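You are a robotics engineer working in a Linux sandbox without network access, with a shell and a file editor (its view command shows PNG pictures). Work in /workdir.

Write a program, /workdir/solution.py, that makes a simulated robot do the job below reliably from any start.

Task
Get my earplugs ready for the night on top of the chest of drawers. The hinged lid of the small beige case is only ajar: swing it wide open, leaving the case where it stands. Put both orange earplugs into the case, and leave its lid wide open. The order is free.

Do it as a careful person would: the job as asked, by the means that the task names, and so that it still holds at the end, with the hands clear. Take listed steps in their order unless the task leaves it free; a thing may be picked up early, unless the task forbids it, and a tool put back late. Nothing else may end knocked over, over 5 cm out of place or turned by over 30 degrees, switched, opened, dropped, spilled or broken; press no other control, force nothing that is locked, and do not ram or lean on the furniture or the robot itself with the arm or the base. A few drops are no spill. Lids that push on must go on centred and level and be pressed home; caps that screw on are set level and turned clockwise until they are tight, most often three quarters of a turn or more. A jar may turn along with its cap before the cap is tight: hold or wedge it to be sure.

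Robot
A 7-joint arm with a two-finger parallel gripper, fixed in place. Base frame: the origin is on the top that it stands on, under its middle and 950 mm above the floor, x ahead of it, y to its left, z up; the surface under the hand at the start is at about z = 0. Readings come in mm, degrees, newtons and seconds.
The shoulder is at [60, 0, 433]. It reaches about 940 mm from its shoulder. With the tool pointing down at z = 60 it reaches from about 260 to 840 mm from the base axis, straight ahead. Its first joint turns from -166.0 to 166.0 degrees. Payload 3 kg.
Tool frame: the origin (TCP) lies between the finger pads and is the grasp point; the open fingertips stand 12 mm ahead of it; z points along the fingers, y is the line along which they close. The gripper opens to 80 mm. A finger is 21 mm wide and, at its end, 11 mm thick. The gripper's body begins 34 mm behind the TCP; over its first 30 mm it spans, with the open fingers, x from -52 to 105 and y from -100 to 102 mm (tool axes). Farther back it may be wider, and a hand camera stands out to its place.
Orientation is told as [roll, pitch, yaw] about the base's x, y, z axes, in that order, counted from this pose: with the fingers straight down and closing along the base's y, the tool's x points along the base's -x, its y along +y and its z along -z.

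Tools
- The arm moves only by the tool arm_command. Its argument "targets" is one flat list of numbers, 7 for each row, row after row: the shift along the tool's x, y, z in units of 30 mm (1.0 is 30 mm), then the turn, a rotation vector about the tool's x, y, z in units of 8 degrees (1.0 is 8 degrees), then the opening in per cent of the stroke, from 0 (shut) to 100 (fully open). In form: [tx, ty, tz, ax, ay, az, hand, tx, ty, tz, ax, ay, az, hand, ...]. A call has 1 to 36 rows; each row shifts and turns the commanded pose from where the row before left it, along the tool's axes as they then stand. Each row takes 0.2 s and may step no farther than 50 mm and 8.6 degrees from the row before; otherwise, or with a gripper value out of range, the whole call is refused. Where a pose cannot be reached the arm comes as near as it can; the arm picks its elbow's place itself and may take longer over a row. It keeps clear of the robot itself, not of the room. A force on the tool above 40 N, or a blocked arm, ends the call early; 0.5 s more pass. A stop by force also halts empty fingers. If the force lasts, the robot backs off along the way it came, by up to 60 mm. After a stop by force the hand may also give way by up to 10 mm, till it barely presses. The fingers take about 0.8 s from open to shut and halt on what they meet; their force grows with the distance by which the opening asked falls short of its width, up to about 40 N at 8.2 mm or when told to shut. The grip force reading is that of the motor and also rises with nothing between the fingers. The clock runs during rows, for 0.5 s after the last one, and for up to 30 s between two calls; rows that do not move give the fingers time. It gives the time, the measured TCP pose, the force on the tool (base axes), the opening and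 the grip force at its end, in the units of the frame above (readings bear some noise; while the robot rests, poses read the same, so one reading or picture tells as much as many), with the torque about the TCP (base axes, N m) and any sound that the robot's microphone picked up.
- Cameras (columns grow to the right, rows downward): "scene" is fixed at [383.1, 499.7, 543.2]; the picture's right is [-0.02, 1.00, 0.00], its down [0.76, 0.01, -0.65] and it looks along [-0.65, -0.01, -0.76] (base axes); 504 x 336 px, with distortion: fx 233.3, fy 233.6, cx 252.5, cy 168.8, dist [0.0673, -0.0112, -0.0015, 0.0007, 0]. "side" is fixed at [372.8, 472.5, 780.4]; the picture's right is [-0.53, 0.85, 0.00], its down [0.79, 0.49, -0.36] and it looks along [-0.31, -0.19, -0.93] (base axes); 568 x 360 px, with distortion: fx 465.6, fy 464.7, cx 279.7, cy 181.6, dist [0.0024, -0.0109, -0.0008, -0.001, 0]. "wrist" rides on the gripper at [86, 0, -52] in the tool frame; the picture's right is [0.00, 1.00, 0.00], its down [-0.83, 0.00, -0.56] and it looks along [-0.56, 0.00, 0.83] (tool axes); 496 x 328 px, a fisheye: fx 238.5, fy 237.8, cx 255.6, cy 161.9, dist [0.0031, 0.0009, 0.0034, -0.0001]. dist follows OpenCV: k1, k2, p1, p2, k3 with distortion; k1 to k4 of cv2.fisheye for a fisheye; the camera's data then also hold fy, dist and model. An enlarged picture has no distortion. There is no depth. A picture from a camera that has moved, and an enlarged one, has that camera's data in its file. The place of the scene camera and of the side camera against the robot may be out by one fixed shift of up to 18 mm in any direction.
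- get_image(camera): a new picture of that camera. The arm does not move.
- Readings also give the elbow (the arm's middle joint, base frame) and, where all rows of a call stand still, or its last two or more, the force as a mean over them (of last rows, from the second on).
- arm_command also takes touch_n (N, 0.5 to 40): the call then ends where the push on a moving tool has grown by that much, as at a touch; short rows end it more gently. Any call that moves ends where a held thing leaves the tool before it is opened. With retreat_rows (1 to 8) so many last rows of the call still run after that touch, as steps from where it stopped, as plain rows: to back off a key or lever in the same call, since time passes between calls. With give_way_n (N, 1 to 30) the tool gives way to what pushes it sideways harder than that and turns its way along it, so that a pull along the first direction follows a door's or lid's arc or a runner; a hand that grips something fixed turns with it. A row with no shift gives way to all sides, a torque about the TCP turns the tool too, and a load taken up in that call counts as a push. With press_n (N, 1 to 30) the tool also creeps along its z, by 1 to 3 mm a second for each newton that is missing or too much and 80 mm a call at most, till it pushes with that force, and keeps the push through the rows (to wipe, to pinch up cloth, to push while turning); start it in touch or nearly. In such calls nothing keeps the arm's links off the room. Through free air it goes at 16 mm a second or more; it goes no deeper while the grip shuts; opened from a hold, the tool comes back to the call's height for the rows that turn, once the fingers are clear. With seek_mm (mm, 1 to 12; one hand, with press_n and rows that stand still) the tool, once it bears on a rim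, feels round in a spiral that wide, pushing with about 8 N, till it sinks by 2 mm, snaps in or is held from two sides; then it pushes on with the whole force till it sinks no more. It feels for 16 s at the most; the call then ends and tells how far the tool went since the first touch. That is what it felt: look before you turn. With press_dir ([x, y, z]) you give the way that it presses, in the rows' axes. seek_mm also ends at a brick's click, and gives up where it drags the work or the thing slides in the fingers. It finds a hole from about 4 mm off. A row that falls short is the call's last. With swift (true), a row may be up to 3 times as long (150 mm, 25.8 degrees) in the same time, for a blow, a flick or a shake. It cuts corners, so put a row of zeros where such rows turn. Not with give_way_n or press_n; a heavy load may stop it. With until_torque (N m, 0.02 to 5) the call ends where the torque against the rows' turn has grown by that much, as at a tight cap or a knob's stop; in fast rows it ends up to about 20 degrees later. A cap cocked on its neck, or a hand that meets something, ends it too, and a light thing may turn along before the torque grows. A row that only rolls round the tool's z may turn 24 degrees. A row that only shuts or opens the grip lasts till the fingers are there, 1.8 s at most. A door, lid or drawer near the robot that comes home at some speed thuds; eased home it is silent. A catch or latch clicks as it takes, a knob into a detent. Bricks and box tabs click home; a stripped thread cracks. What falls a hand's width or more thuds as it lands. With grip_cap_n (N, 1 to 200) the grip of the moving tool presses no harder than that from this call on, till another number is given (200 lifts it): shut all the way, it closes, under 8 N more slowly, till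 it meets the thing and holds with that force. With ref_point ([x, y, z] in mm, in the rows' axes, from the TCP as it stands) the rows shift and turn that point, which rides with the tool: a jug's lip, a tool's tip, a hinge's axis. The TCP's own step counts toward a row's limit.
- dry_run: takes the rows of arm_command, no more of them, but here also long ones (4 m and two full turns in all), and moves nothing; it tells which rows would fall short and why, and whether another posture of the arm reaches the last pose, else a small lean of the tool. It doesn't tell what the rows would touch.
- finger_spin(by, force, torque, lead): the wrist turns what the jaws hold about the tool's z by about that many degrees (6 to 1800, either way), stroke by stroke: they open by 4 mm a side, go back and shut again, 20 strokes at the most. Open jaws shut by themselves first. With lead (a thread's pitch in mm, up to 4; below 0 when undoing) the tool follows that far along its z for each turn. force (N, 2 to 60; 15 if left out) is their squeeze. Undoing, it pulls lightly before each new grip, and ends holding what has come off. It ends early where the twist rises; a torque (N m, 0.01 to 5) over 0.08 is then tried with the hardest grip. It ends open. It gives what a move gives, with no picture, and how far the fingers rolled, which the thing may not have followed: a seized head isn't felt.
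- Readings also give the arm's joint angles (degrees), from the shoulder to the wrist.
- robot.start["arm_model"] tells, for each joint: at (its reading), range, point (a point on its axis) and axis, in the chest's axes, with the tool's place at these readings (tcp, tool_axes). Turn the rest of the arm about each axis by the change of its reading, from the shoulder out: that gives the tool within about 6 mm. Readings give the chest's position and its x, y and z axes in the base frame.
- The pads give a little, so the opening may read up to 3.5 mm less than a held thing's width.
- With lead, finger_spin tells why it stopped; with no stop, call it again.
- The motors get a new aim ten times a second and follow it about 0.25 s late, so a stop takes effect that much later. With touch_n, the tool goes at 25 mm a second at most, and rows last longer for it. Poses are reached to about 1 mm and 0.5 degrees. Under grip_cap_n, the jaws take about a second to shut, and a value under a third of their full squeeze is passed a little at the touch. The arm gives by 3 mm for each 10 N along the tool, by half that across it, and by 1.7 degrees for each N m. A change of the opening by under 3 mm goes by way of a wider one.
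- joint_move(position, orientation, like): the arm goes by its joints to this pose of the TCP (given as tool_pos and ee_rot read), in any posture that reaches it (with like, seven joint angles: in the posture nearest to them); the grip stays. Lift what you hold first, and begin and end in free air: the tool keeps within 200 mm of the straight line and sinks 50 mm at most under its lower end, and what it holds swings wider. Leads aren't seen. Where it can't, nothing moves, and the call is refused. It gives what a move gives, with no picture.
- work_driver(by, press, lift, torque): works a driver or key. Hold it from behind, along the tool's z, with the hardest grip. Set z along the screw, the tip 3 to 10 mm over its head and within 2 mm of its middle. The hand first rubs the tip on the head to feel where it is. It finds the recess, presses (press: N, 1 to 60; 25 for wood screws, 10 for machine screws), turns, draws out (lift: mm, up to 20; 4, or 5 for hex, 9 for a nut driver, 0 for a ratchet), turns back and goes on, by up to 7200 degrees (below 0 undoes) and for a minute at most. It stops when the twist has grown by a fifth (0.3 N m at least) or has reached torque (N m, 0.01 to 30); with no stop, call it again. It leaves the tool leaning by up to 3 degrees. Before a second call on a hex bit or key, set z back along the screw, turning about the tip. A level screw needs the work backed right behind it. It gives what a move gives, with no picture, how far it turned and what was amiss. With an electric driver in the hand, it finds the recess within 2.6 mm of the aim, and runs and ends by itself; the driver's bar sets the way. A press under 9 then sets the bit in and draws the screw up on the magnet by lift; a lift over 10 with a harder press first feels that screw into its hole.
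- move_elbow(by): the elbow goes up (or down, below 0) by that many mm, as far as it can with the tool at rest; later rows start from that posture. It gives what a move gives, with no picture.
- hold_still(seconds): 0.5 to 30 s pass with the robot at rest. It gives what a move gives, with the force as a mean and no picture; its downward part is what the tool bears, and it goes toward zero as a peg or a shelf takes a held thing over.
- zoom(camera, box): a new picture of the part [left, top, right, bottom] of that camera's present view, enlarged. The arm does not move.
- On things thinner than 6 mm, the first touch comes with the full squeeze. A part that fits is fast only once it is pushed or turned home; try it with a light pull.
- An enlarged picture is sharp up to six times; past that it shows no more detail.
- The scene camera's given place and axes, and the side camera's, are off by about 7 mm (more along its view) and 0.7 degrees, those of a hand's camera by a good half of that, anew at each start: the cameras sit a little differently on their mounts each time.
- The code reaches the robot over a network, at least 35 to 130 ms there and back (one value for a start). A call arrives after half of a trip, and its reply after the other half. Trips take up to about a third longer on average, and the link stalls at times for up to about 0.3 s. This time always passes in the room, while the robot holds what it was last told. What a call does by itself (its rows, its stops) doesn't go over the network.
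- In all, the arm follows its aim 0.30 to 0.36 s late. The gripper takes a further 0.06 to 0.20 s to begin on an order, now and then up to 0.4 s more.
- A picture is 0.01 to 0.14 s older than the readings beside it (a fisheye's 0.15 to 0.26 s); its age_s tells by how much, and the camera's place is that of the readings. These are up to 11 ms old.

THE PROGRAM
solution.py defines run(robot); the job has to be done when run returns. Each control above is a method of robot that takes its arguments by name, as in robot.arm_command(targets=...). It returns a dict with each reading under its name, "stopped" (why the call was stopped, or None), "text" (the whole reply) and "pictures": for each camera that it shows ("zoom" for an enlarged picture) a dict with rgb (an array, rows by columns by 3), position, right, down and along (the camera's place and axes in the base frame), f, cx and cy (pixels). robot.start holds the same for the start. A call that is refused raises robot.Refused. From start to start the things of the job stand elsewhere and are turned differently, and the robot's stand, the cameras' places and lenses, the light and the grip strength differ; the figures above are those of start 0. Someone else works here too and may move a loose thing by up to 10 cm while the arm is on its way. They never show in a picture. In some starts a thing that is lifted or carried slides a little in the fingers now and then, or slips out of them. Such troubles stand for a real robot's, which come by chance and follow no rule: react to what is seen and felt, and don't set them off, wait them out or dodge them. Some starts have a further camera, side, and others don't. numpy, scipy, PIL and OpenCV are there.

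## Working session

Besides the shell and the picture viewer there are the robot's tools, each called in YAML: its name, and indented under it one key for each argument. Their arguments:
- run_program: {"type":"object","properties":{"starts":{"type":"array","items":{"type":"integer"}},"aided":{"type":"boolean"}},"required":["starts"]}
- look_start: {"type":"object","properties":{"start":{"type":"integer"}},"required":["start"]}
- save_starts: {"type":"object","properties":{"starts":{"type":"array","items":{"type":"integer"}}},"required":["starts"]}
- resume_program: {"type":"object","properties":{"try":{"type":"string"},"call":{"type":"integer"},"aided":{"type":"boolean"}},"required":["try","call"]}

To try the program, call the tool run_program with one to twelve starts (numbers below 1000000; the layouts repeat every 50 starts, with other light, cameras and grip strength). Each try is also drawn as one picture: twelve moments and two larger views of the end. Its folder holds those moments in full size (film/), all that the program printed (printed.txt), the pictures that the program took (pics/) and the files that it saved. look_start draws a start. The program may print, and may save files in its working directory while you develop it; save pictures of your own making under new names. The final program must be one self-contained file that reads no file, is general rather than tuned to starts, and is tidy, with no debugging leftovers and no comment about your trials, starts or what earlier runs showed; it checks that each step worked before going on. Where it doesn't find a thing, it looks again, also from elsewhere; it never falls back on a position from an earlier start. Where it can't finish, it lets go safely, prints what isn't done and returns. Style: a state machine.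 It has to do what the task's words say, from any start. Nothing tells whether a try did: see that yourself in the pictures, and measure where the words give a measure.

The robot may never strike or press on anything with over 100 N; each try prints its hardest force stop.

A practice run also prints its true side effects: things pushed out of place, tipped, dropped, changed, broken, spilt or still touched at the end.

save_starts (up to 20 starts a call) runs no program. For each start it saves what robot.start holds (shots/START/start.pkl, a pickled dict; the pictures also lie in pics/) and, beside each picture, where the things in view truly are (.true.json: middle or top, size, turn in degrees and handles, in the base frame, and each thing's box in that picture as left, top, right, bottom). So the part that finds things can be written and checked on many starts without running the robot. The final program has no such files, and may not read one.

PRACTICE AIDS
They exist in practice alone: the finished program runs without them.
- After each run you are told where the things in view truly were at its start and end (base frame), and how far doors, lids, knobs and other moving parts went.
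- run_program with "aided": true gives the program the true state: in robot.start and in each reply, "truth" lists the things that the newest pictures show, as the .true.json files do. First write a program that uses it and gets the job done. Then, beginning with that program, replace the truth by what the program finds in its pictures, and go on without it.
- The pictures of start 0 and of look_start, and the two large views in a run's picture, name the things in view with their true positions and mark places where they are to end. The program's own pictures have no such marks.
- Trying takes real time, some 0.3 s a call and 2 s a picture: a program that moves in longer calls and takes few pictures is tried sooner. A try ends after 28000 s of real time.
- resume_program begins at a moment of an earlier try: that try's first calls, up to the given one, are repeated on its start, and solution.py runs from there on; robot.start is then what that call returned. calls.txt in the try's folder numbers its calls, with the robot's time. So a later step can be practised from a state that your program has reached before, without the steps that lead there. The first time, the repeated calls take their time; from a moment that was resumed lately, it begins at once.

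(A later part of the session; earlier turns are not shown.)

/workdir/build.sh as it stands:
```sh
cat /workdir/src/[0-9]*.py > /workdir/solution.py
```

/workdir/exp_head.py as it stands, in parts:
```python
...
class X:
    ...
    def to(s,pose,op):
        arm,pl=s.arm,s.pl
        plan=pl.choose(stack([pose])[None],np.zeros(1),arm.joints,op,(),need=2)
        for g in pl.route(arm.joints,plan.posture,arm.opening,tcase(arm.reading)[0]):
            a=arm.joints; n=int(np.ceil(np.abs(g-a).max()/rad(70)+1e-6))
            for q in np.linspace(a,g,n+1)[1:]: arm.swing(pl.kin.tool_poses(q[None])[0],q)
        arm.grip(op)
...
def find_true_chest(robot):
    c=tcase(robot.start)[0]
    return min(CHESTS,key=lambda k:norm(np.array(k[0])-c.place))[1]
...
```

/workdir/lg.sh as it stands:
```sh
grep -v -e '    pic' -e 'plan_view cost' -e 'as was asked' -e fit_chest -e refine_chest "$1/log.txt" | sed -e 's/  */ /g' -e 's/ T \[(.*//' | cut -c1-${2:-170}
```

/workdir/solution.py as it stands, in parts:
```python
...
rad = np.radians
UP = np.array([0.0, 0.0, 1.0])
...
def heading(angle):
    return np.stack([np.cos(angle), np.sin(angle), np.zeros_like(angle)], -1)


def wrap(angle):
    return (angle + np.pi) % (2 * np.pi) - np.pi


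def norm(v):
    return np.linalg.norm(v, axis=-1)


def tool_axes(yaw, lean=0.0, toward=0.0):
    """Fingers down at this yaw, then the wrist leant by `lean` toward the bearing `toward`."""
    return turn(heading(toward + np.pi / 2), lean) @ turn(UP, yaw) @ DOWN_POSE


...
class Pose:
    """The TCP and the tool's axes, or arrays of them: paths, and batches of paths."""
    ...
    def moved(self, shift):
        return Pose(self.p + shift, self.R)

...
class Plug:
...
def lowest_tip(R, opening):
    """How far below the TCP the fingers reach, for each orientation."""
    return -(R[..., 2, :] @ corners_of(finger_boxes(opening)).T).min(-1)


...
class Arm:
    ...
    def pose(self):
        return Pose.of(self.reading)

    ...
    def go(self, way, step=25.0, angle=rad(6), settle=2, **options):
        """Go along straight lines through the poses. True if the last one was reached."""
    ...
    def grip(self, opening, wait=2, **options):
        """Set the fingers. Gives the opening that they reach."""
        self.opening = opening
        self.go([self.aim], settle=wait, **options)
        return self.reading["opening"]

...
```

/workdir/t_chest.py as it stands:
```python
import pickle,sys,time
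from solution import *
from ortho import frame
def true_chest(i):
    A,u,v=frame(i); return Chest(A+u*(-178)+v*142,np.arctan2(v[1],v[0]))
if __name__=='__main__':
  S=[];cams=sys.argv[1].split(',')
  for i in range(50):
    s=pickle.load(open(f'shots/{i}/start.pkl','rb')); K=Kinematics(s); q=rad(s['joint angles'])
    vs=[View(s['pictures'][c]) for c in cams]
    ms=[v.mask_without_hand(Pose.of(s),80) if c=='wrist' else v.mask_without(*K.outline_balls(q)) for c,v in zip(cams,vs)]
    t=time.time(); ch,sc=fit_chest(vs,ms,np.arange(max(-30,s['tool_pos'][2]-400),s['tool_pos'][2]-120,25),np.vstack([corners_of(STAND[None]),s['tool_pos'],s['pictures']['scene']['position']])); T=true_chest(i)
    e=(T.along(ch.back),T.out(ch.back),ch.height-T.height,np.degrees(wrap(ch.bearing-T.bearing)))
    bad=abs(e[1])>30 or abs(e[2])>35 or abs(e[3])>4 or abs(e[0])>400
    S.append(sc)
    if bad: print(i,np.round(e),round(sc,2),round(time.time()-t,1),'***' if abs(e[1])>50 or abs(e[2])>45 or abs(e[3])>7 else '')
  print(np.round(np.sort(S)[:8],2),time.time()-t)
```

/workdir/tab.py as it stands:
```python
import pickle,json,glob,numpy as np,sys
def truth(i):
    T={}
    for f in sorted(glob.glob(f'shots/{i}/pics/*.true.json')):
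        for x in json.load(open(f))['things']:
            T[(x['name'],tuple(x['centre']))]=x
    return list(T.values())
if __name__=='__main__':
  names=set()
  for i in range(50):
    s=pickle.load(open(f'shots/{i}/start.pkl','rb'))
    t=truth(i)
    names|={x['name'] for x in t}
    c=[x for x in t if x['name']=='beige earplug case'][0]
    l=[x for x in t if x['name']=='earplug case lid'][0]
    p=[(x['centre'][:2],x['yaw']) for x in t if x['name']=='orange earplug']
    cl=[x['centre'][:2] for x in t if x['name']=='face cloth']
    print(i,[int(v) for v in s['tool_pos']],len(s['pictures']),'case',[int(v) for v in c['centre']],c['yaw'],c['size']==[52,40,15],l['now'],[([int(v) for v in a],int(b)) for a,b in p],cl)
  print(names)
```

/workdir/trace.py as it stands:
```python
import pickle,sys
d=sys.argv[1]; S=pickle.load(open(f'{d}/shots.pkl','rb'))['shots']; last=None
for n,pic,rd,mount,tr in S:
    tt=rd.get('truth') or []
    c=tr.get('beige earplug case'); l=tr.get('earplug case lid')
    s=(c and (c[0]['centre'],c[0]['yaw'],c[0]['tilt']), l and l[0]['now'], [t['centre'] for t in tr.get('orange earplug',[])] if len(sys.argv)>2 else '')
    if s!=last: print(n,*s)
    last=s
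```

View /workdir/runs/025_start4/film.png

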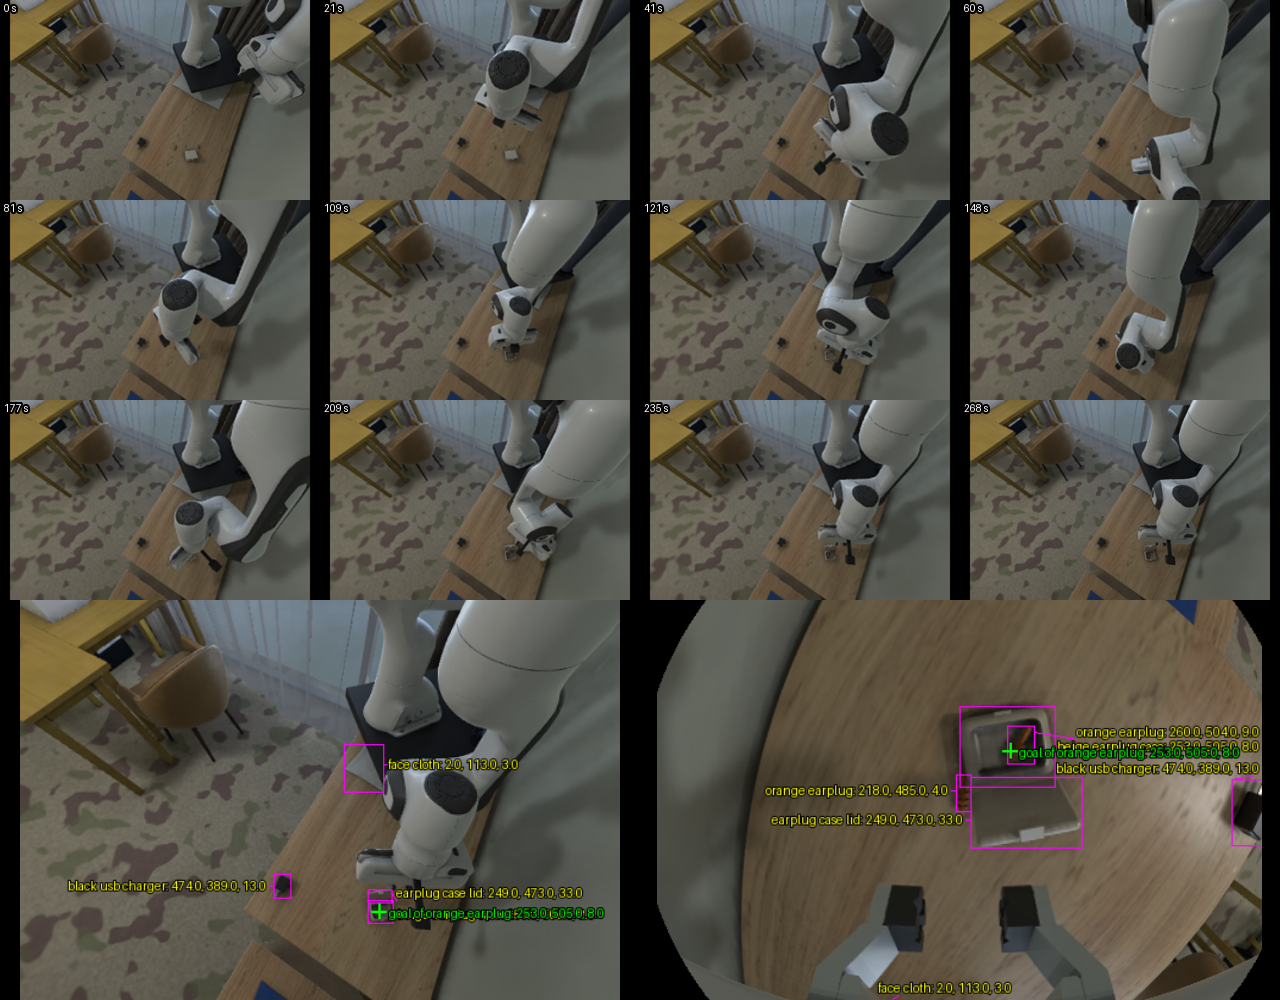

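```bash
cd /workdir; sh lg.sh runs/025_start46 190 | sed -n '/choose_plug/,$p' | head -48; echo ======; sh lg.sh runs/025_start5 190 | grep -v -e fit_case -e in_tray -e ' grip' | head -70
```

```text
choose_plug call 43 t 91.2
 plugs_around [[198.3 481.2 4. ] yaw 45 len 23.3]
pick call 48 t 100.7
 plan_pick cost 17 op 26 lean 14 at [197. 479.9 14.2] q [ 91. 39. -12. 138. 5. -7. -148.] (0.2s)
 grip 26 -> 26.5 0.0 [197. 479.9 72.1] [0.7, 0.6, 0.8]
 plugs_around [[198.4 481.3 4. ] yaw 45 len 24.1]
 grip 0 -> 7.1 22.4 [197.5 479.5 15.8] [-0.2, 1.0, 0.3]
check_hold call 57 t 119.7
 plug_in_hand [[ 0.3 -0. 12.2] yaw -0 len 24.1] T [[-1.8, 0.0, 12.1]] (0.0s)
drop call 59 t 120.7
 plan_drop cost 6 op 16 lean 0 at [242.9 449.7 36.9] q [ 68. 31. 0. 136. -0. 12. -139.] spot [-9. -0. 24.6] axis [ 0.5 0.8 -0.2] (1.5s)
 plug_in_hand [[ 0.3 0. 12.2] yaw -0 len 24.1] T [[-1.2, 0.2, 12.0]] (0.0s)
 fit_case 1v [252. 445.1 -0. ] yaw -32.6 lid 110.1 ERR [ 0.3 1.5 -0. ] 0.4 -4.8 sup 0.41 (0.7s)
 grip 16.1 -> 16.2 0.1 [245.8 450. 37.4] [0.1, 0.7, -0.5]
inspect call 67 t 136.1
 fit_case 1v [251. 444.3 -0. ] yaw -32.4 lid 114.4 ERR [-0.2 0.2 -0. ] 0.6 -0.5 sup 0.98 (0.8s)
 in_tray amount 0.53
choose_plug call 71 t 141.9
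 plugs_around [[311.5 453. 4. ] yaw 45 len 23.3]
pick call 76 t 150.3
 plan_pick cost 66 op 26 lean 28 at [318. 454.8 15.5] q [ 52. 44. 4. 111. 19. 49. 24.] (0.7s)
 grip 26 -> 26.4 0.1 [318. 454.6 73.9] [0.0, -0.2, 0.3]
 plugs_around [[311.4 453.7 4. ] yaw 45 len 23.5]
 grip 0 -> 0.0 3.6 [317.7 455.9 16.8] [-0.7, 0.1, -1.0]
check_hold call 89 t 176.0
 grip 26 -> 26.0 0.2 [316.9 456.9 74.9] [-0.4, 0.3, -0.2]
inspect call 92 t 178.7
 fit_case 1v [250.8 444.8 -0. ] yaw -32.8 lid 113.2 ERR [-0.6 0.6 -0. ] 0.2 -1.7 sup 1.13 (0.8s)
 in_tray amount 0.53
choose_plug call 95 t 181.3
 plugs_around [[302.1 453.4 4. ] yaw 13 len 23.3]
pick call 100 t 190.7
 plan_pick cost 67 op 26 lean 28 at [308.5 451.4 15.5] q [ 52. 40. 4. 120. 43. 37. 34.] (0.5s)
 grip 26 -> 26.0 0.2 [308.3 451. 73.6] [0.1, 0.3, 0.6]
 plugs_around [[302.7 453.6 4. ] yaw 16 len 23.1]
 grip 0 -> 0.0 6.3 [308.7 452. 16.5] [0.4, 0.3, 0.5]
check_hold call 113 t 216.5
 grip 26 -> 26.2 0.0 [308.9 452.1 73.1] [0.2, 0.0, 0.2]
inspect call 116 t 219.2
 fit_case 1v [251. 444.3 -0. ] yaw -32.5 lid 113.9 ERR [-0.2 0.2 -0. ] 0.5 -1.1 sup 1.07 (0.8s)
 in_tray amount 0.53
choose_plug call 121 t 225.0
 plugs_around [[293.1 458.4 4. ] yaw 17 len 14.6]
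pick call 126 t 233.5
 plan_pick None (0.5s)
 TRAVEL FAILED [ 62. 33. -0. 143. -1. -15. -179.]
choose_plug call 126 t 233.5
 plugs_around [[293.9 459.1 4. ] yaw 8 len 13.0]
======
find_chest call 0 t 0.0
survey call 0 t 0.0
 calibrate [ 1.9 2.5 -2.9] [-0.1 0.1 0.4] z 149.7 n 1433 (5.6s)
search call 13 t 25.8
 plug_spots [[228.0, -369.0, 154.0], [257.0, -258.0, 154.0]] (0.6s)
inspect call 13 t 25.8
open_lid call 16 t 40.4
 plan_lid cost 25 op 20 lean 30 at [ 298.5 -171. 238.5] q [-25. -8. 4. 161. -30. 51. -28.] pinch 0.0 to 50 (21.8s)
inspect call 24 t 83.2
open_lid call 30 t 91.0
 plan_lid cost 65 op 68 lean 56 at [ 274.7 -159.6 232.5] q [ -6. 4. -3. 157. -44. 69. -16.] pinch 53.6 to 62 (7.4s)
inspect call 41 t 122.9
open_lid call 48 t 133.7
 plan_lid cost 53 op 68 lean 63 at [ 266.1 -165.6 233.2] q [ -5. 8. -3. 155. -45. 74. -13.] pinch 53.6 to 80 (5.5s)
inspect call 61 t 167.2
open_lid call 66 t 173.6
 plan_lid cost 45 op 68 lean 63 at [ 262.2 -168.8 230. ] q [ -6. 7. -2. 156. -46. 74. -13.] pinch 53.6 to 89 (6.4s)
inspect call 77 t 205.3
open_lid call 82 t 212.4
 plan_lid cost 40 op 68 lean 70 at [ 248.9 -179.5 228.5] q [ -5. 13. -2. 153. -46. 79. -11.] pinch 53.6 to 114 (3.6s)
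 TRAVEL FAILED [ -53. -9. -18. 160. -145. -29. -109.]
inspect call 82 t 212.4
 TRAVEL FAILED [ -53. -9. -18. 160. -145. -29. -109.]
 TRAVEL FAILED [ -53. -9. -18. 160. -145. -29. -109.]
 TRAVEL FAILED [ -53. -9. -18. 160. -145. -29. -109.]
inspect call 82 t 212.4
open_lid call 85 t 223.1
 plan_lid cost 42 op 68 lean 70 at [ 248.9 -179.6 228.3] q [-51. 18. 41. 152. -53. 88. -4.] pinch 53.6 to 114 (4.4s)
 TRAVEL FAILED [ -54. -9. -18. 160. -145. -28. -109.]
inspect call 85 t 223.1
 TRAVEL FAILED [ -54. -9. -18. 160. -145. -28. -109.]
 TRAVEL FAILED [ -54. -9. -18. 160. -145. -28. -109.]
open_lid call 90 t 240.9
 plan_lid cost 41 op 68 lean 70 at [ 249.4 -179. 228.1] q [ 54. 24. -56. 155. -31. 67. -24.] pinch 53.6 to 114 (3.9s)
inspect call 102 t 272.4
 TRAVEL FAILED [ 32. -12. -54. 166. -57. 66. -16.]
choose_plug call 108 t 282.2
 plugs_around [[ 224.8 -367.3 153.7] yaw -46 len 23.3]
pick call 114 t 293.1
 plan_pick cost 3 op 26 lean 0 at [ 224.8 -367.3 161.7] q [ -66. 1. -0. 156. 0. 23. -200.] (0.3s)
 plugs_around [[ 224.7 -367.4 153.7] yaw -46 len 24.3]
check_hold call 123 t 313.2
 plug_in_hand [[-0.3 0. 8.3] yaw -0 len 24.3] T [[1.6, -0.4, 7.8]] (0.0s)
drop call 125 t 314.3
 plan_drop cost 23 op 16 lean 12 at [ 254.9 -182.8 183.7] q [ -25. -1. -1. 155. 152. -24. -193.] spot [-9. 0. 25.9] axis [0.5 0.9 0.1] (3.6s)
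 REFUSED 128 joint_move it found no way there; nothing moved
 TRAVEL FAILED [ -43. -12. -4. 156. 51. 14. -194.]
check_hold call 128 t 321.6
 plug_in_hand [[-0.5 0. 8.3] yaw -0 len 24.3] T [[1.9, 0.3, 8.1]] (0.0s)
drop call 130 t 322.8
 plan_drop cost 23 op 16 lean 12 at [ 255.5 -182.7 183.7] q [-25. -1. -1. 155. 152. -24. -13.] spot [-9. 0. 25.9] axis [-0.5 -0.9 -0.1] (4.5s)
 REFUSED 133 joint_move it found no way there; nothing moved
 TRAVEL FAILED [ -42. -18. 5. 154. 74. 6. -119.]
check_hold call 133 t 331.9
 plug_in_hand [[0.5 0. 8.3] yaw -0 len 24.3] T [[1.9, -0.3, 7.7]] (0.0s)
drop call 135 t 333.1
 plan_drop cost 22 op 16 lean 24 at [ 258.9 -184.5 184.7] q [-36. -15. -1. 165. -17. 51. -35.] spot [-9. 0. 27.6] axis [0.4 0.8 0.4] (4.1s)
 plug_in_hand [[0.7 0. 8.3] yaw -0 len 24.3] T [[1.1, 0.2, 7.6]] (0.0s)
inspect call 143 t 353.0
choose_plug call 146 t 356.8
 plugs_around [[ 252.9 -254.3 153.7] yaw -45 len 23.3]
pick call 150 t 363.5
 plan_pick cost 20 op 26 lean 14 at [ 254.3 -255.7 163.9] q [-52. -6. 0. 161. -3. 39. -5.] (0.2s)
 plugs_around [[ 253.8 -254.3 153.7] yaw -45 len 23.8]
check_hold call 160 t 384.8
 plug_in_hand [[-2.8 0. 11.1] yaw 180 len 23.8] T [[-0.9, -0.6, 11.4]] (0.0s)
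drop call 162 t 385.9
 plan_drop cost 18 op 16 lean 12 at [ 249. -171.3 185.7] q [-22. -3. -2. 157. 152. -24. -10.] spot [ 4.5 0. 25.3] axis [0.5 0.8 0.3] (2.3s)
 REFUSED 165 joint_move it found no way there; nothing moved
 TRAVEL FAILED [-30. -4. -4. 159. 99. -3. -7.]
```

```bash
cd /workdir; cat exp_head.py; echo ----; cat body.py | head -70; echo ----; cat t_carry.py; cat t_plan.py
```

```text
np.set_printoptions(precision=1,suppress=True,linewidth=200)
def tcase(o):
    tr=o['truth']; c=[t for t in tr if t['name']=='beige earplug case'][0]; l=[t for t in tr if t['name']=='earplug case lid'][0]
    return Case(np.array([*c['centre'][:2],c['foot_top_z'][0]],float),rad(c['yaw']),rad(l['now'])),c['tilt']
class X:
    def __init__(s,robot,chest):
        s.arm=Arm(robot); s.pl=Planner(Kinematics(robot.start)); s.pl.chest=chest; s.robot=robot
    def to(s,pose,op):
        arm,pl=s.arm,s.pl
        plan=pl.choose(stack([pose])[None],np.zeros(1),arm.joints,op,(),need=2)
        for g in pl.route(arm.joints,plan.posture,arm.opening,tcase(arm.reading)[0]):
            a=arm.joints; n=int(np.ceil(np.abs(g-a).max()/rad(70)+1e-6))
            for q in np.linspace(a,g,n+1)[1:]: arm.swing(pl.kin.tool_poses(q[None])[0],q)
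        arm.grip(op)
    def push(s,name,R,op,tip,pts,step=3):
        """R in the case frame, tip in the tool frame, pts in the case frame"""
        c0=tcase(s.arm.reading)[0]; R=c0.axes@R
        P=[Pose(c0.place+c0.axes@np.array(p,float)-R@tip,R) for p in pts]
        top=P[0].moved((c0.place[2]+85-P[0].p[2])*UP)
        s.to(top,op); s.arm.go([P[0]],step=10); out=[]
        for p in P[1:]:
            s.arm.go([p],step=step,settle=0); c,t=tcase(s.arm.reading); d=c0.to_tray(c.place)
            out.append(f'{np.degrees(c.lid):.0f}({d[0]:.0f},{d[1]:.0f},{np.degrees(wrap(c.yaw-c0.yaw)):.0f}'+(f',T{t})' if t else ')'))
        print(name,f'{np.degrees(c0.lid):.0f}:',' '.join(out))
        back=(P[-2].p-P[-1].p); back*=6/norm(back)
        s.arm.go([P[-1].moved(back),P[-1].moved(back+(c0.place[2]+85-P[-1].p[2])*UP)],step=10)
    def lid(s): return np.degrees(tcase(s.arm.reading)[0].lid)
    def shut_to(s,deg):
        th=rad(np.linspace(s.lid()+12,deg,7))
        s.push('shut',tool_axes(np.pi/2),0,np.array([10.5,0,12]),[on_lid(t,0,36,6.5) for t in th])
def on_lid(th,x,r,n): return [x,21-r*np.cos(th)+n*np.sin(th),15+r*np.sin(th)+n*np.cos(th)]
def describe(plan,case):
    R=case.axes.T@plan.path.R[0]; z=R[:,2]; lean=np.arccos(min(1,-z[2])); t=np.arctan2(-z[1],-z[0]); R0=tool_axes(t,lean,t); roll=np.arctan2(R0[:,1]@R[:,0],R0[:,0]@R[:,0])
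    return f'cost {plan.cost:.0f} op {plan.opening:.0f} lean {np.degrees(lean):.0f} from {np.degrees(wrap(t+np.pi/2)):.0f} roll {np.degrees(roll):.0f} tip {case.to_tray(plan.path.p[2]+12*plan.path.R[2][:,2]).round()}'
def stroke(x,plan):
    arm,pl=x.arm,x.pl; c0=tcase(arm.reading)[0]
    for g in pl.route(arm.joints,plan.posture,arm.opening,c0):
        a=arm.joints; n=int(np.ceil(np.abs(g-a).max()/rad(70)+1e-6))
        for q in np.linspace(a,g,n+1)[1:]: arm.swing(pl.kin.tool_poses(q[None])[0],q)
    arm.grip(plan.opening); out=[]
    arm.go([plan.path[1]],step=8)
    for k in range(2,len(plan.path)):
        ok=arm.go([plan.path[k]],step=3 if k<len(plan.path)-1 else 10,settle=0); c,t=tcase(arm.reading); d=c0.to_tray(c.place)
        out.append(f'{np.degrees(c.lid):.0f}({d[0]:.0f},{d[1]:.0f},{np.degrees(wrap(c.yaw-c0.yaw)):.0f}'+(f',T{t})' if t else ')')+('!' if arm.reading['stopped'] else ''))
    print(describe(plan,c0)); print(' '.join(out))
def find_true_chest(robot):
    c=tcase(robot.start)[0]
    return min(CHESTS,key=lambda k:norm(np.array(k[0])-c.place))[1]
CHESTS=[([187.0, 393.0, 0.0],Chest(np.array([-25.8, 453.1, 0.0]),2.3562)),([141.0, 372.0, 0.0],Chest(np.array([-60.8, 417.1, 0.0]),2.3562)),([384.0, -477.0, 150.0],Chest(np.array([253.9, -591.8, 150.0]),-2.3562)),([286.0, 265.0, 0.0],Chest(np.array([252.0, 288.5, 0.0]),1.5708)),([252.0, 507.0, 0.0],Chest(np.array([-25.8, 453.1, 0.0]),2.3562)),([260.0, -175.0, 150.0],Chest(np.array([253.9, -591.8, 150.0]),-2.3562)),([266.0, 392.0, 0.0],Chest(np.array([-25.8, 453.1, 0.0]),2.3562)),([597.0, 156.0, 150.0],Chest(np.array([598.0, -238.5, 150.0]),-1.5708)),([615.0, 75.0, 150.0],Chest(np.array([598.0, -238.5, 150.0]),-1.5708)),([202.0, 385.0, 0.0],Chest(np.array([-60.8, 417.1, 0.0]),2.3562)),([381.0, 131.0, 150.0],Chest(np.array([598.0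, -238.5, 150.0]),-1.5708)),([371.0, 470.0, 0.0],Chest(np.array([-25.8, 453.1, 0.0]),2.3562)),([484.0, 145.0, 150.0],Chest(np.array([598.0, -238.5, 150.0]),-1.5708)),([563.0, 176.0, 150.0],Chest(np.array([598.0, -238.5, 150.0]),-1.5708)),([504.0, 133.0, 150.0],Chest(np.array([598.0, -238.5, 150.0]),-1.5708)),([64.0, 338.0, 0.0],Chest(np.array([-25.8, 453.1, 0.0]),2.3562)),([296.0, 327.0, 0.0],Chest(np.array([-25.8, 453.1, 0.0]),2.3562)),([367.0, 415.0, 0.0],Chest(np.array([-25.8, 453.1, 0.0]),2.3562)),([383.0, 379.0, 0.0],Chest(np.array([-25.8, 453.1, 0.0]),2.3562)),([97.0, 513.0, 0.0],Chest(np.array([-60.8, 417.1, 0.0]),2.3562)),([206.0, 370.0, 0.0],Chest(np.array([-60.8, 417.1, 0.0]),2.3562)),([371.0, -479.0, 150.0],Chest(np.array([253.9, -591.8, 150.0]),-2.3562)),([303.0, -311.0, 150.0],Chest(np.array([253.9, -591.8, 150.0]),-2.3562)),([477.0, -64.0, 0.0],Chest(np.array([453.1, 25.8, 0.0]),0.7854)),([246.0, 368.0, 0.0],Chest(np.array([-25.8, 453.1, 0.0]),2.3562)),([514.0, -358.0, 150.0],Chest(np.array([253.9, -591.8, 150.0]),-2.3562)),([125.0, 349.0, 0.0],Chest(np.array([-25.8, 453.1, 0.0]),2.3562)),([423.0, -457.0, 150.0],Chest(np.array([253.9, -591.8, 150.0]),-2.3562)),([311.0, -400.0, 150.0],Chest(np.array([253.9, -591.8, 150.0]),-2.3562)),([426.0, 325.0, 0.0],Chest(np.array([-25.8, 453.1, 0.0]),2.3562)),([467.0, 59.0, 150.0],Chest(np.array([598.0, -238.5, 150.0]),-1.5708)),([405.0, -476.0, 150.0],Chest(np.array([253.9, -591.8, 150.0]),-2.3562)),([344.0, 216.0, 0.0],Chest(np.array([-60.8, 417.1, 0.0]),2.3562)),([618.0, 176.0, 150.0],Chest(np.array([598.0, -238.5, 150.0]),-1.5708)),([601.0, 89.0, 150.0],Chest(np.array([598.0, -238.5, 150.0]),-1.5708)),([112.0, 371.0, 0.0],Chest(np.array([-60.8, 417.1, 0.0]),2.3562)),([577.0, 107.0, 150.0],Chest(np.array([598.0, -238.5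, 150.0]),-1.5708)),([246.0, 345.0, 0.0],Chest(np.array([-25.8, 453.1, 0.0]),2.3562)),([163.0, 377.0, 0.0],Chest(np.array([-25.8, 453.1, 0.0]),2.3562)),([540.0, -330.0, 150.0],Chest(np.array([253.9, -591.8, 150.0]),-2.3562)),([316.0, 221.0, 0.0],Chest(np.array([-25.8, 453.1, 0.0]),2.3562)),([439.0, -25.0, 0.0],Chest(np.array([202.0, 338.5, 0.0]),1.5708)),([50.0, 351.0, 0.0],Chest(np.array([9.2, 417.1, 0.0]),2.3562)),([569.0, 100.0, 150.0],Chest(np.array([598.0, -238.5, 150.0]),-1.5708)),([263.0, 516.0, 0.0],Chest(np.array([-25.8, 453.1, 0.0]),2.3562)),([295.0, 473.0, 0.0],Chest(np.array([-60.8, 417.1, 0.0]),2.3562)),([249.0, 440.0, 0.0],Chest(np.array([-25.8, 453.1, 0.0]),2.3562)),([580.0, -133.0, 150.0],Chest(np.array([598.0, -238.5, 150.0]),-1.5708)),([95.0, 514.0, 0.0],Chest(np.array([-60.8, 417.1, 0.0]),2.3562)),([389.0, 420.0, 0.0],Chest(np.array([-25.8, 453.1, 0.0]),2.3562))]
def goto(x,plan):
    arm,pl=x.arm,x.pl; c0=tcase(arm.reading)[0]
    r=pl.route(arm.joints,plan.posture,arm.opening,c0)
    if r is None: print('no route'); r=[plan.posture]; arm.go([arm.aim.moved(60*UP)])
    for g in r:
        a=arm.joints; n=int(np.ceil(np.abs(g-a).max()/rad(70)+1e-6))
        for q in np.linspace(a,g,n+1)[1:]: arm.swing(pl.kin.tool_poses(q[None])[0],q)
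    arm.grip(plan.opening)
def rep(x,c0):
    c,t=tcase(x.arm.reading); d=c0.to_tray(c.place)
    return f'{np.degrees(c.lid):.0f}({d[0]:.0f},{d[1]:.0f},{np.degrees(wrap(c.yaw-c0.yaw)):.0f}'+(f',T{t})' if t else ')')+('!' if x.arm.reading['stopped'] else '')
def scoop(x,plan,step=6):
    arm=x.arm; c0=tcase(arm.reading)[0]; goto(x,plan); W=[plan.path[k] for k in range(len(plan.path))]; out=[]
    arm.go(W[1:3],step=5); out.append(rep(x,c0))
    for a,b in ((3,6),(6,9),(9,12)): arm.go(W[a:b],step=step,settle=0); out.append(rep(x,c0))
    arm.go(W[12:],step=10); out.append(rep(x,c0))
    print(describe(plan,c0),plan.info[0][[0,4,8]],' '.join(out))
def pinch(x,plan,cap=3):
    arm=x.arm; c0=tcase(arm.reading)[0]; goto(x,plan); W=[plan.path[k] for k in range(len(plan.path))]; out=[]
    arm.go(W[1:3],step=5,touch_n=4); out.append(rep(x,c0))
    w=arm.grip(0,wait=6,grip_cap_n=cap); out.append(f'w{w} f{arm.reading["finger_force"]} '+rep(x,c0))
    for a,b in ((3,7),(7,11)): arm.go(W[a:b],step=5,angle=rad(4),settle=0); out.append(rep(x,c0)+f'F{norm(np.array(arm.reading["force"])):.0f}')
    arm.grip(plan.opening,wait=3); out.append(rep(x,c0))
    arm.go(W[11:],step=10); out.append(rep(x,c0))
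    print('pinch',f'{plan.cost:.0f}',' '.join(out))
----
def run(robot):
    x=X(robot,find_true_chest(robot)); arm=x.arm; pl=x.pl; ch=pl.chest; inward=heading(ch.bearing)
    al=ch.along(np.array([560,0,150.]))
    for az,offs in ((180,(50,42,38,34,30,26,20)),(0,(20,26,32,38,46,60)),(90,(103,97,90,75,55,42)),(-90,(100,94,85,60)),(200,(66,62,56,50,44)),(20,(62,56,50))):
        R=tool_axes(ch.bearing+np.pi+rad(az)); out=[]
        top=Pose(ch.point(al,CHEST_DEPTH+offs[0],110),R); x.to(top,10)
        for o in offs:
            P=Pose(ch.point(al,CHEST_DEPTH+o,-23),R)
            arm.go([Pose(np.array([*P.p[:2],max(arm.aim.p[2],P.p[2])]),R),P],step=15)
            ok=arm.go([P.moved(-34*UP)],step=1,touch_n=3)
            out.append(f'{o}:{"free" if ok else round(float(arm.pose.p[2]-ch.height),1)}({arm.reading["force"][2]:.0f})')
            arm.go([P],step=15)
        print(az,*out); arm.go([top.moved((P.p-top.p)*[1,1,0])],step=15)
----
from t_plan import *
for i in map(int,sys.argv[1:]):
    pl,case,plugs,clutter,now=world(i); case.lid=LID_STOP; t=time.time(); s=f'{i} case out {pl.chest.out(case.place):.0f} |'
    inside=NO_DOTS
    for k,p in enumerate(plugs):
        p.place[2]=pl.chest.height+4
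        plan=plan_pick(pl,now,p,np.vstack([clutter,case.dots(),plugs[1-k].dots()]))
        if plan:
            R=plan.path.R[0]; s+=f' out {pl.chest.out(p.place):.0f} d {norm(p.place-case.place):.0f} c {plan.cost:.0f} op {plan.opening} lean {np.degrees(np.arccos(-R[2,2])):.0f} skew {np.degrees(np.arcsin(abs(R[:,1]@p.axis))):.0f};'
        else: s+=' NONE;'
        plan=plan_drop(pl,plan.posture if plan else now,case,Plug(np.array([0,0,8.]),np.array([1.,0,0]),24),7,inside)
        if plan:
            P=plan.path[-1]; c=P.p+P.R@[0,0,8]; a=case.axes.T@P.R[:,0]
            s+=f' drop c {plan.cost:.0f} at {case.to_tray(c)} yaw {np.degrees(np.arctan2(a[1],a[0])):.0f} lean {np.degrees(np.arccos(-P.R[2,2])):.0f} |'
            inside=c+grid(np.linspace(-12,12,60),np.linspace(-3,3,14),[0])@P.R.T
        else: s+=' NODROP |'
    print(s,round(time.time()-t,1),flush=True)
import pickle,sys,time
from solution import *
from t_chest import true_chest
from tab import truth
np.set_printoptions(precision=0,suppress=True,linewidth=190)
Plug.dots=lambda p:p.place+grid([-8,0,8],[-8,0,8],[3])
def world(i):
    s=pickle.load(open(f'shots/{i}/start.pkl','rb')); pl=Planner(Kinematics(s)); ch=true_chest(i); pl.chest=Chest(ch.point(0,1.5),ch.bearing); tr=truth(i)
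    c=[t for t in tr if t['name']=='beige earplug case'][0]; case=Case(np.array([*c['centre'][:2],ch.height]),rad(c['yaw']),rad(29.6))
    plugs=[Plug(np.array(t['centre']),heading(rad(t['yaw']+90)),24) for t in tr if t['name']=='orange earplug']
    clutter=ch.point(308,402)+grid(np.arange(-18,19,6),np.arange(-18,19,6),[14,28])
    o=ch.point(150,220,200); now=pl.postures(stack([Pose(o,tool_axes(np.arctan2(o[1],o[0])))]),np.zeros(7))[0,4]
    return pl,case,plugs,clutter,now
def describe(plan,case):
    R=case.axes.T@plan.path.R[0]; z=R[:,2]; lean=np.arccos(-z[2]); t=np.arctan2(-z[1],-z[0]); R0=tool_axes(t,lean,t); roll=np.arctan2(R0[:,1]@R[:,0],R0[:,0]@R[:,0])
    return f'cost {plan.cost:.0f} op {plan.opening:.0f} lean {np.degrees(lean):.0f} from {np.degrees(wrap(t+np.pi/2)):.0f} roll {np.degrees(roll):.0f} q {np.degrees(plan.posture)}'
if __name__=='__main__':
    for i in map(int,sys.argv[1:]):
        pl,case,plugs,clutter,now=world(i); t=time.time()
        things=np.vstack([clutter]+[p.place+4*UP+np.outer([-12,0,12],heading(p.yaw)) for p in plugs])
        plan=plan_lid(pl,now,case,things)
        print(i,'out %.0f r %.0f'%(pl.chest.out(case.place),norm(case.place[:2])),plan and describe(plan,case),plan and case.to_tray(plan.path.p[-3]),round(time.time()-t,1),flush=True)
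```

```bash
cd /workdir; sh lg.sh runs/025_start3 190 | grep -v -e in_tray -e ' grip' | head -70; python trace.py runs/025_start3 | head -40
```

```text
find_chest call 0 t 0.0
survey call 0 t 0.0
 calibrate [ 1.8 2. -1.5] [ 0. -0.1 -0.1] z -0.6 n 1581 (5.1s)
search call 13 t 20.7
 fit_case 3v [287. 264.8 -0.6] yaw 77.4 lid 28.0 ERR [-0. -1.1 -0.6] -0.6 -1.6 sup 0.54 (1.6s)
 plug_spots [[428.0, 151.0, 3.0], [489.0, 51.0, 3.0]] (0.7s)
inspect call 13 t 20.7
 fit_case 1v [287. 264.4 -0.6] yaw 78.3 lid 28.9 ERR [-0.3 -1.1 -0.6] 0.3 -0.7 sup 0.57 (0.8s)
open_lid call 17 t 36.6
 plan_lid cost 37 op 80 lean 38 at [273.7 227.1 112.6] q [-45. 52. 56. 149. -35. 39. -52.] pinch 0.0 to 50 (9.4s)
 fit_case 1v [287. 264.6 -0.6] yaw 78.6 lid 29.1 ERR [-0.2 -1.1 -0.6] 0.6 -0.5 sup 0.52 (0.8s)
 fit_case 2v [286.9 264.5 -0.6] yaw 78.1 lid 28.9 ERR [-0.3 -1. -0.6] 0.1 -0.7 sup 0.55 (1.5s)
inspect call 24 t 62.3
 fit_case 1v [283.9 264.7 -0.6] yaw 74.8 lid 47.6 ERR [-0. -0.9 -0.6] 0.8 -1.4 sup 0.51 (0.8s)
open_lid call 30 t 71.5
 plan_lid cost 28 op 80 lean 38 at [265.5 234.7 113.3] q [-34. 37. 53. 157. 3. 23. -85.] pinch 0.0 to 69 (5.9s)
 fit_case 1v [282.5 264.3 -0.6] yaw 77.2 lid 47.2 ERR [-0.8 0.3 -0.6] 3.2 -1.8 sup 0.32 (0.7s)
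 fit_case 2v [283.8 264.5 -0.6] yaw 74.0 lid 47.6 ERR [-0.2 -0.9 -0.6] 0.0 -1.4 sup 0.33 (1.3s)
inspect call 41 t 102.0
 fit_case 1v [283.2 264.6 -0.6] yaw 73.7 lid 70.1 ERR [-0. -1.3 -0.6] -0.3 0.4 sup 0.49 (0.9s)
open_lid call 48 t 113.2
 plan_lid cost 14 op 80 lean 30 at [327.3 246.9 92.5] q [ -7. 44. 19. 131. -133. -22. 58.] pinch 0.0 to 91 (5.4s)
 fit_case 1v [283.2 264.1 -0.6] yaw 74.1 lid 69.4 ERR [-0.6 -1.4 -0.6] 0.1 -0.3 sup 0.34 (0.9s)
 fit_case 2v [283.3 264.6 -0.6] yaw 74.0 lid 69.9 ERR [-0. -1.3 -0.6] 0.0 0.2 sup 0.38 (1.4s)
inspect call 55 t 135.4
 fit_case 1v [281.6 264.4 -0.6] yaw 73.0 lid 87.1 ERR [-0.1 -1.7 -0.6] -0.0 -0.1 sup 0.51 (0.8s)
open_lid call 58 t 138.4
 plan_lid cost 27 op 80 lean 30 at [305.7 252.3 114.6] q [ -42. 47. 52. 150. -151. 12. 60.] pinch 0.0 to 113 (3.7s)
 fit_case 1v [281.1 264.1 -0.6] yaw 72.4 lid 87.2 ERR [-0.5 -1.3 -0.6] -0.6 -0.0 sup 0.59 (0.6s)
 fit_case 2v [281.2 264.3 -0.6] yaw 72.3 lid 86.7 ERR [-0.3 -1.4 -0.6] -0.7 -0.5 sup 0.49 (1.3s)
inspect call 68 t 163.8
 fit_case 1v [272.3 255.9 -0.6] yaw 57.7 lid 107.6 ERR [ 0.6 -1.2 -0.6] -0.3 0.1 sup 0.60 (0.8s)
choose_plug call 74 t 172.7
 plugs_around [[431.3 149.8 3.4] yaw -0 len 23.7]
pick call 80 t 182.2
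 plan_pick cost 5 op 26 lean 0 at [431.3 149.8 11.4] q [ 18. 31. -0. 149. -18. -0. 36.] (0.2s)
 plugs_around [[431.9 150.6 3.4] yaw -0 len 25.2]
check_hold call 90 t 204.0
 plug_in_hand [[-0.8 -0. 8.7] yaw -180 len 25.2] T [[3.3, 0.1, 7.8]] (0.0s)
drop call 92 t 205.1
 plan_drop cost 48 op 16 lean 36 at [278.1 247.1 39.2] q [-30. 52. 45. 167. -4. -22. -50.] spot [-0. -6. 33.1] axis [ 0.9 -0.1 0.4] (1.3s)
 REFUSED 95 joint_move it found no way there; nothing moved
 TRAVEL FAILED [-10. 8. 13. 160. -7. 12. 10.]
check_hold call 95 t 210.1
 plug_in_hand [[-1. -0. 8.7] yaw -180 len 25.2] T [[3.1, 0.3, 8.1]] (0.0s)
drop call 97 t 211.3
 plan_drop cost 55 op 16 lean 36 at [275.6 243.2 39.2] q [ 9. 26. 29. 154. 116. 24. -139.] spot [-4.5 -6. 33.1] axis [ 0.9 -0.1 0.4] (1.4s)
 plug_in_hand [[-0.8 0. 8.7] yaw -180 len 25.2] T [[2.7, -0.3, 8.4]] (0.0s)
 fit_case 1v [272.3 255.1 -0.6] yaw 57.5 lid 107.1 ERR [-0.1 -1.6 -0.6] -0.5 -0.4 sup 0.54 (0.6s)
inspect call 106 t 230.1
 TRAVEL FAILED [ 12. 25. 26. 154. 115. 25. -137.]
 TRAVEL FAILED [ 12. 25. 26. 154. 115. 25. -137.]
 REFUSED 109 joint_move it found no way there; nothing moved
 TRAVEL FAILED [-29. 6. 58. 171. 26. 20. -70.]
inspect call 109 t 235.4
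 fit_case 1v [272.4 255.6 -0.6] yaw 57.5 lid 107.5 ERR [ 0.4 -1.5 -0.6] -0.5 -0.0 sup 0.94 (0.8s)
choose_plug call 112 t 239.1
 plugs_around [[491.6 49.9 3.4] yaw -0 len 23.6]
pick call 117 t 247.6
 plan_pick cost 1 op 26 lean 0 at [491.6 49.9 11.4] q [ 7. 33. 0. 144. -0. 4. -173.] (0.3s)
 plugs_around [[490.9 49.6 3.4] yaw -0 len 25.1]
check_hold call 126 t 265.0
 plug_in_hand [[-1.9 -0. 9.6] yaw 0 len 25.1] T [[-0.4, -0.5, 8.8]] (0.0s)
drop call 128 t 266.2
 plan_drop cost 46 op 16 lean 36 at [270.2 244.9 39.2] q [-30. 53. 45. 168. -3. -24. -51.] spot [-4.5 -0. 32.8] axis [-0.9 0.1 -0.4] (1.5s)
 plug_in_hand [[-2.7 -0. 9.6] yaw 0 len 25.1] T [[-0.3, -0.5, 8.5]] (0.0s)
 fit_case 1v [272.4 255.6 -0.6] yaw 57.5 lid 107.5 ERR [ 0.4 -1.5 -0.6] -0.5 -0.0 sup 0.66 (0.6s)
inspect call 137 t 285.2
 TRAVEL FAILED [-29. 52. 44. 168. -6. -24. -49.]
 TRAVEL FAILED [-29. 52. 44. 168. -6. -24. -49.]
3 ([286.0, 265.0, 8.0], 78.0, 0) 29.6 
30 ([283.0, 265.0, 8.0], 74.0, 0) 49.0 
48 ([282.0, 265.0, 8.0], 74.0, 0) 69.7 
58 ([280.0, 265.0, 8.0], 73.0, 0) 87.2 
74 ([271.0, 256.0, 8.0], 58.0, 0) 107.5 
```

```bash
cd /workdir; cat > body.py <<'E'
def tplug(o,near):
    ts=[t for t in o['truth'] if t['name']=='orange earplug']
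    t=min(ts,key=lambda t:norm(np.array(t['centre'])-near)); return Plug(np.array(t['centre'],float),heading(rad(t['yaw']+90)),24),t['tilt']
def run(robot):
    x=X(robot,find_true_chest(robot)); arm=x.arm; pl=x.pl; ch=pl.chest
    near=np.array([360,0,154.]); plug,_=tplug(robot.start,near)
    print([t for t in robot.start['truth'] if t['name']=='orange earplug'][0])
    for across,lean,corner in ((0,28,2),(0,28,5),(0,28,-2),(0,36,1),(0,45,0),(0,21,7),(90,0,10.5),(90,14,5),(90,28,2),(90,40,1),(0,28,8)):
        yaw=np.arctan2(plug.axis[1],plug.axis[0])+rad(across)
        yaw=min((yaw,yaw+np.pi),key=lambda a:abs(wrap(a-rad(-40 if not across else -90))))
        op=36 if across else 26; R=tool_axes(yaw,rad(lean),yaw)
        tip=R@[-10.5,0,12]            # low corner
        low=plug.place+corner*heading(yaw)-tip; low[2]=ch.height+lowest_tip(R,op)
        low=Pose(low,R); x.to(low.moved(50*UP),op)
        arm.go([low.moved(4*UP)],step=5,touch_n=4); arm.go([low.moved(-4*UP)],step=0.7,touch_n=2.5); z=arm.pose.p[2]
        arm.go([Pose(np.array([*low.p[:2],z+0.8]),R)]); at=arm.aim
        w=arm.grip(0,wait=6,grip_cap_n=10)
        arm.go([low.moved(50*UP)],step=10); arm.go([low.moved(50*UP+[0,40,0]),low.moved(50*UP)],step=20)
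        p,tilt=tplug(arm.reading,arm.pose.p)
        print(across,lean,corner,'touch',round(z-low.p[2],1),'w',w,arm.reading['opening'],'moved',p.place-plug.place-(arm.pose.p-at.p),'tilt',tilt)
        arm.go([at.moved(1*UP)],step=6,touch_n=3); arm.grip(op,wait=4); arm.go([low.moved(50*UP)],step=10)
        plug,_=tplug(arm.reading,plug.place)
E
sh build.sh; cat exp_head.py body.py >> solution.py
```

```text
(no output)
```

run_program:
  starts: [7]
  aided: true

```text
start 7: the program crashed; ended at 144 s after 66 calls; force stops 0; side effects: none; picture: runs/026_start7/film.png
truly, at the start (base frame, mm): earplug case lid middle [600.0, 153.0, 178.0], turned to 29.6 degrees (shut 0.0, open 115.0); orange earplug middle [420.0, -100.0, 154.0], turned -90.0 degrees; beige earplug case middle [597.0, 156.0, 158.0], turned -141.0 degrees; orange earplug middle [360.0, 0.0, 154.0], turned -90.0 degrees; black usb charger middle [290.0, 160.0, 163.0], turned 0.0 degrees; face cloth middle [819.0, 21.0, 153.0]; top chest drawer middle [600.0, 54.0, 10.0], slid to 0.0 (shut 0.0, open 343.0)
truly, at the end (base frame, mm): earplug case lid middle [600.0, 153.0, 178.0], turned to 29.6 degrees (shut 0.0, open 115.0); orange earplug middle [420.0, -100.0, 154.0], turned -90.0 degrees; beige earplug case middle [597.0, 156.0, 158.0], turned -141.0 degrees; orange earplug middle [360.0, -2.0, 154.0], turned -90.0 degrees; black usb charger middle [290.0, 160.0, 163.0], turned 0.0 degrees; top chest drawer middle [600.0, 54.0, 10.0], slid to 0.0 (shut 0.0, open 343.0)
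truly, parts that move: earplug case lid turns from 0 (shut) to 115 (open) degrees: 29.6 at the start, 29.6 to 29.6 on the way, 29.6 at the end; top chest drawer slides from 0 (shut) to 343 (open) mm: 0 at the start, 0 to 0 on the way, 0 at the end; second chest drawer slides from 0 (shut) to 343 (open) mm: 0 at the start, 0 to 0 on the way, 0 at the end
{'name': 'orange earplug', 'centre': [420.0, -100.0, 154.0], 'size': [8.0, 8.0, 24.0], 'yaw': -90.0, 'tilt': 90, 'foot_top_z': [150.0, 158.0]}
0 28 2 touch 0.1 w 7.3 7.3 moved [ 0.2 -0.2  0. ] tilt 90
0 28 5 touch 0.2 w 7.4 7.4 moved [0.1 0.2 0.2] tilt 90
0 28 -2 touch 0.1 w 7.7 7.7 moved [0.1 0.3 0. ] tilt 90
0 36 1 touch 0.3 w 7.5 7.5 moved [-0.5  0.2  0.7] tilt 90
0 45 0 touch -0.0 w 7.3 7.3 moved [ 0.3  0.1 -0.4] tilt 90
0 21 7 touch 0.0 w 7.3 7.3 moved [ 0.5 -0.1  0.3] tilt 90
Traceback (most recent call last):
  File "solution.py", line 1700, in run
    low=Pose(low,R); x.to(low.moved(50*UP),op)
                     ~~~~^^^^^^^^^^^^^^^^^^^^^
  File "solution.py", line 1623, in to
    for g in pl.route(arm.joints,plan.posture,arm.opening,tcase(arm.reading)[0]):
                                 ^^^^^^^^^^^^
AttributeError: 'NoneType' object has no attribute 'posture'
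```

```bash
cd /workdir; python - <<'E'
s=open('body.py').read()
s=s.replace("((0,28,2),(0,28,5),(0,28,-2),(0,36,1),(0,45,0),(0,21,7),(90,0,10.5),(90,14,5),(90,28,2),(90,40,1),(0,28,8))","((0,28,-6),(0,40,-5),(0,40,5),(0,28,8),(90,0,10.5),(90,0,3),(90,14,5),(90,28,2),(90,40,1),(90,28,4),(90,28,0))")
s=s.replace("near=np.array([360,0,154.])","near=np.array([420,-100,154.])").replace("-40 if not across else -90","-10 if not across else 90")
s=s.replace("    print([t for t in robot.start['truth'] if t['name']=='orange earplug'][0])\n","")
open('body.py','w').write(s)
E
sh build.sh; cat exp_head.py body.py >> solution.py
```

```text
(no output)
```

run_program:
  starts: [7]
  aided: true

```text
start 7: the program ran to its end; ended at 270 s after 124 calls; force stops 0; side effects: none; picture: runs/027_start7/film.png
truly, at the start (base frame, mm): earplug case lid middle [600.0, 153.0, 178.0], turned to 29.6 degrees (shut 0.0, open 115.0); orange earplug middle [420.0, -100.0, 154.0], turned -90.0 degrees; beige earplug case middle [597.0, 156.0, 158.0], turned -141.0 degrees; orange earplug middle [360.0, 0.0, 154.0], turned -90.0 degrees; black usb charger middle [290.0, 160.0, 163.0], turned 0.0 degrees; face cloth middle [819.0, 21.0, 153.0]; top chest drawer middle [600.0, 54.0, 10.0], slid to 0.0 (shut 0.0, open 343.0)
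truly, at the end (base frame, mm): earplug case lid middle [600.0, 153.0, 178.0], turned to 29.6 degrees (shut 0.0, open 115.0); orange earplug middle [428.0, -104.0, 154.0], turned -90.0 degrees; beige earplug case middle [597.0, 156.0, 158.0], turned -141.0 degrees; orange earplug middle [360.0, 0.0, 154.0], turned -90.0 degrees; black usb charger middle [290.0, 160.0, 163.0], turned 0.0 degrees; top chest drawer middle [600.0, 54.0, 10.0], slid to 0.0 (shut 0.0, open 343.0); face cloth middle [819.0, 21.0, 153.0]
truly, parts that move: earplug case lid turns from 0 (shut) to 115 (open) degrees: 29.6 at the start, 29.6 to 29.6 on the way, 29.6 at the end; top chest drawer slides from 0 (shut) to 343 (open) mm: 0 at the start, 0 to 0 on the way, 0 at the end; second chest drawer slides from 0 (shut) to 343 (open) mm: 0 at the start, 0 to 0 on the way, 0 at the end
0 28 -6 touch 0.1 w 5.8 5.8 moved [0.8 0.2 0.1] tilt 90
0 40 -5 touch -0.0 w 7.1 7.1 moved [ 0.9 -0.1 -0.5] tilt 90
0 40 5 touch 0.1 w 7.4 7.4 moved [-0.  -0.2  0.9] tilt 90
0 28 8 touch -0.1 w 7.0 7.0 moved [-0.5 -0.6 -0.2] tilt 90
90 0 10.5 touch 0.0 w 23.5 23.5 moved [ 0.  -1.4 -0.4] tilt 90
90 0 3 touch 0.0 w 23.3 23.3 moved [-0.2 -0.1  0.4] tilt 89
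90 14 5 touch 0.0 w 23.3 23.3 moved [0.4 0.9 0.4] tilt 91
90 28 2 touch 0.1 w 23.5 23.5 moved [ 0.1 -0.7  0.2] tilt 91
90 40 1 touch 0.1 w 23.3 23.3 moved [0.2 0.3 0.2] tilt 89
90 28 4 touch 0.1 w 23.3 23.3 moved [ 0.2  0.5 -0.2] tilt 91
90 28 0 touch 0.2 w 23.5 23.5 moved [-0.3 -0.5 -0.1] tilt 91
```

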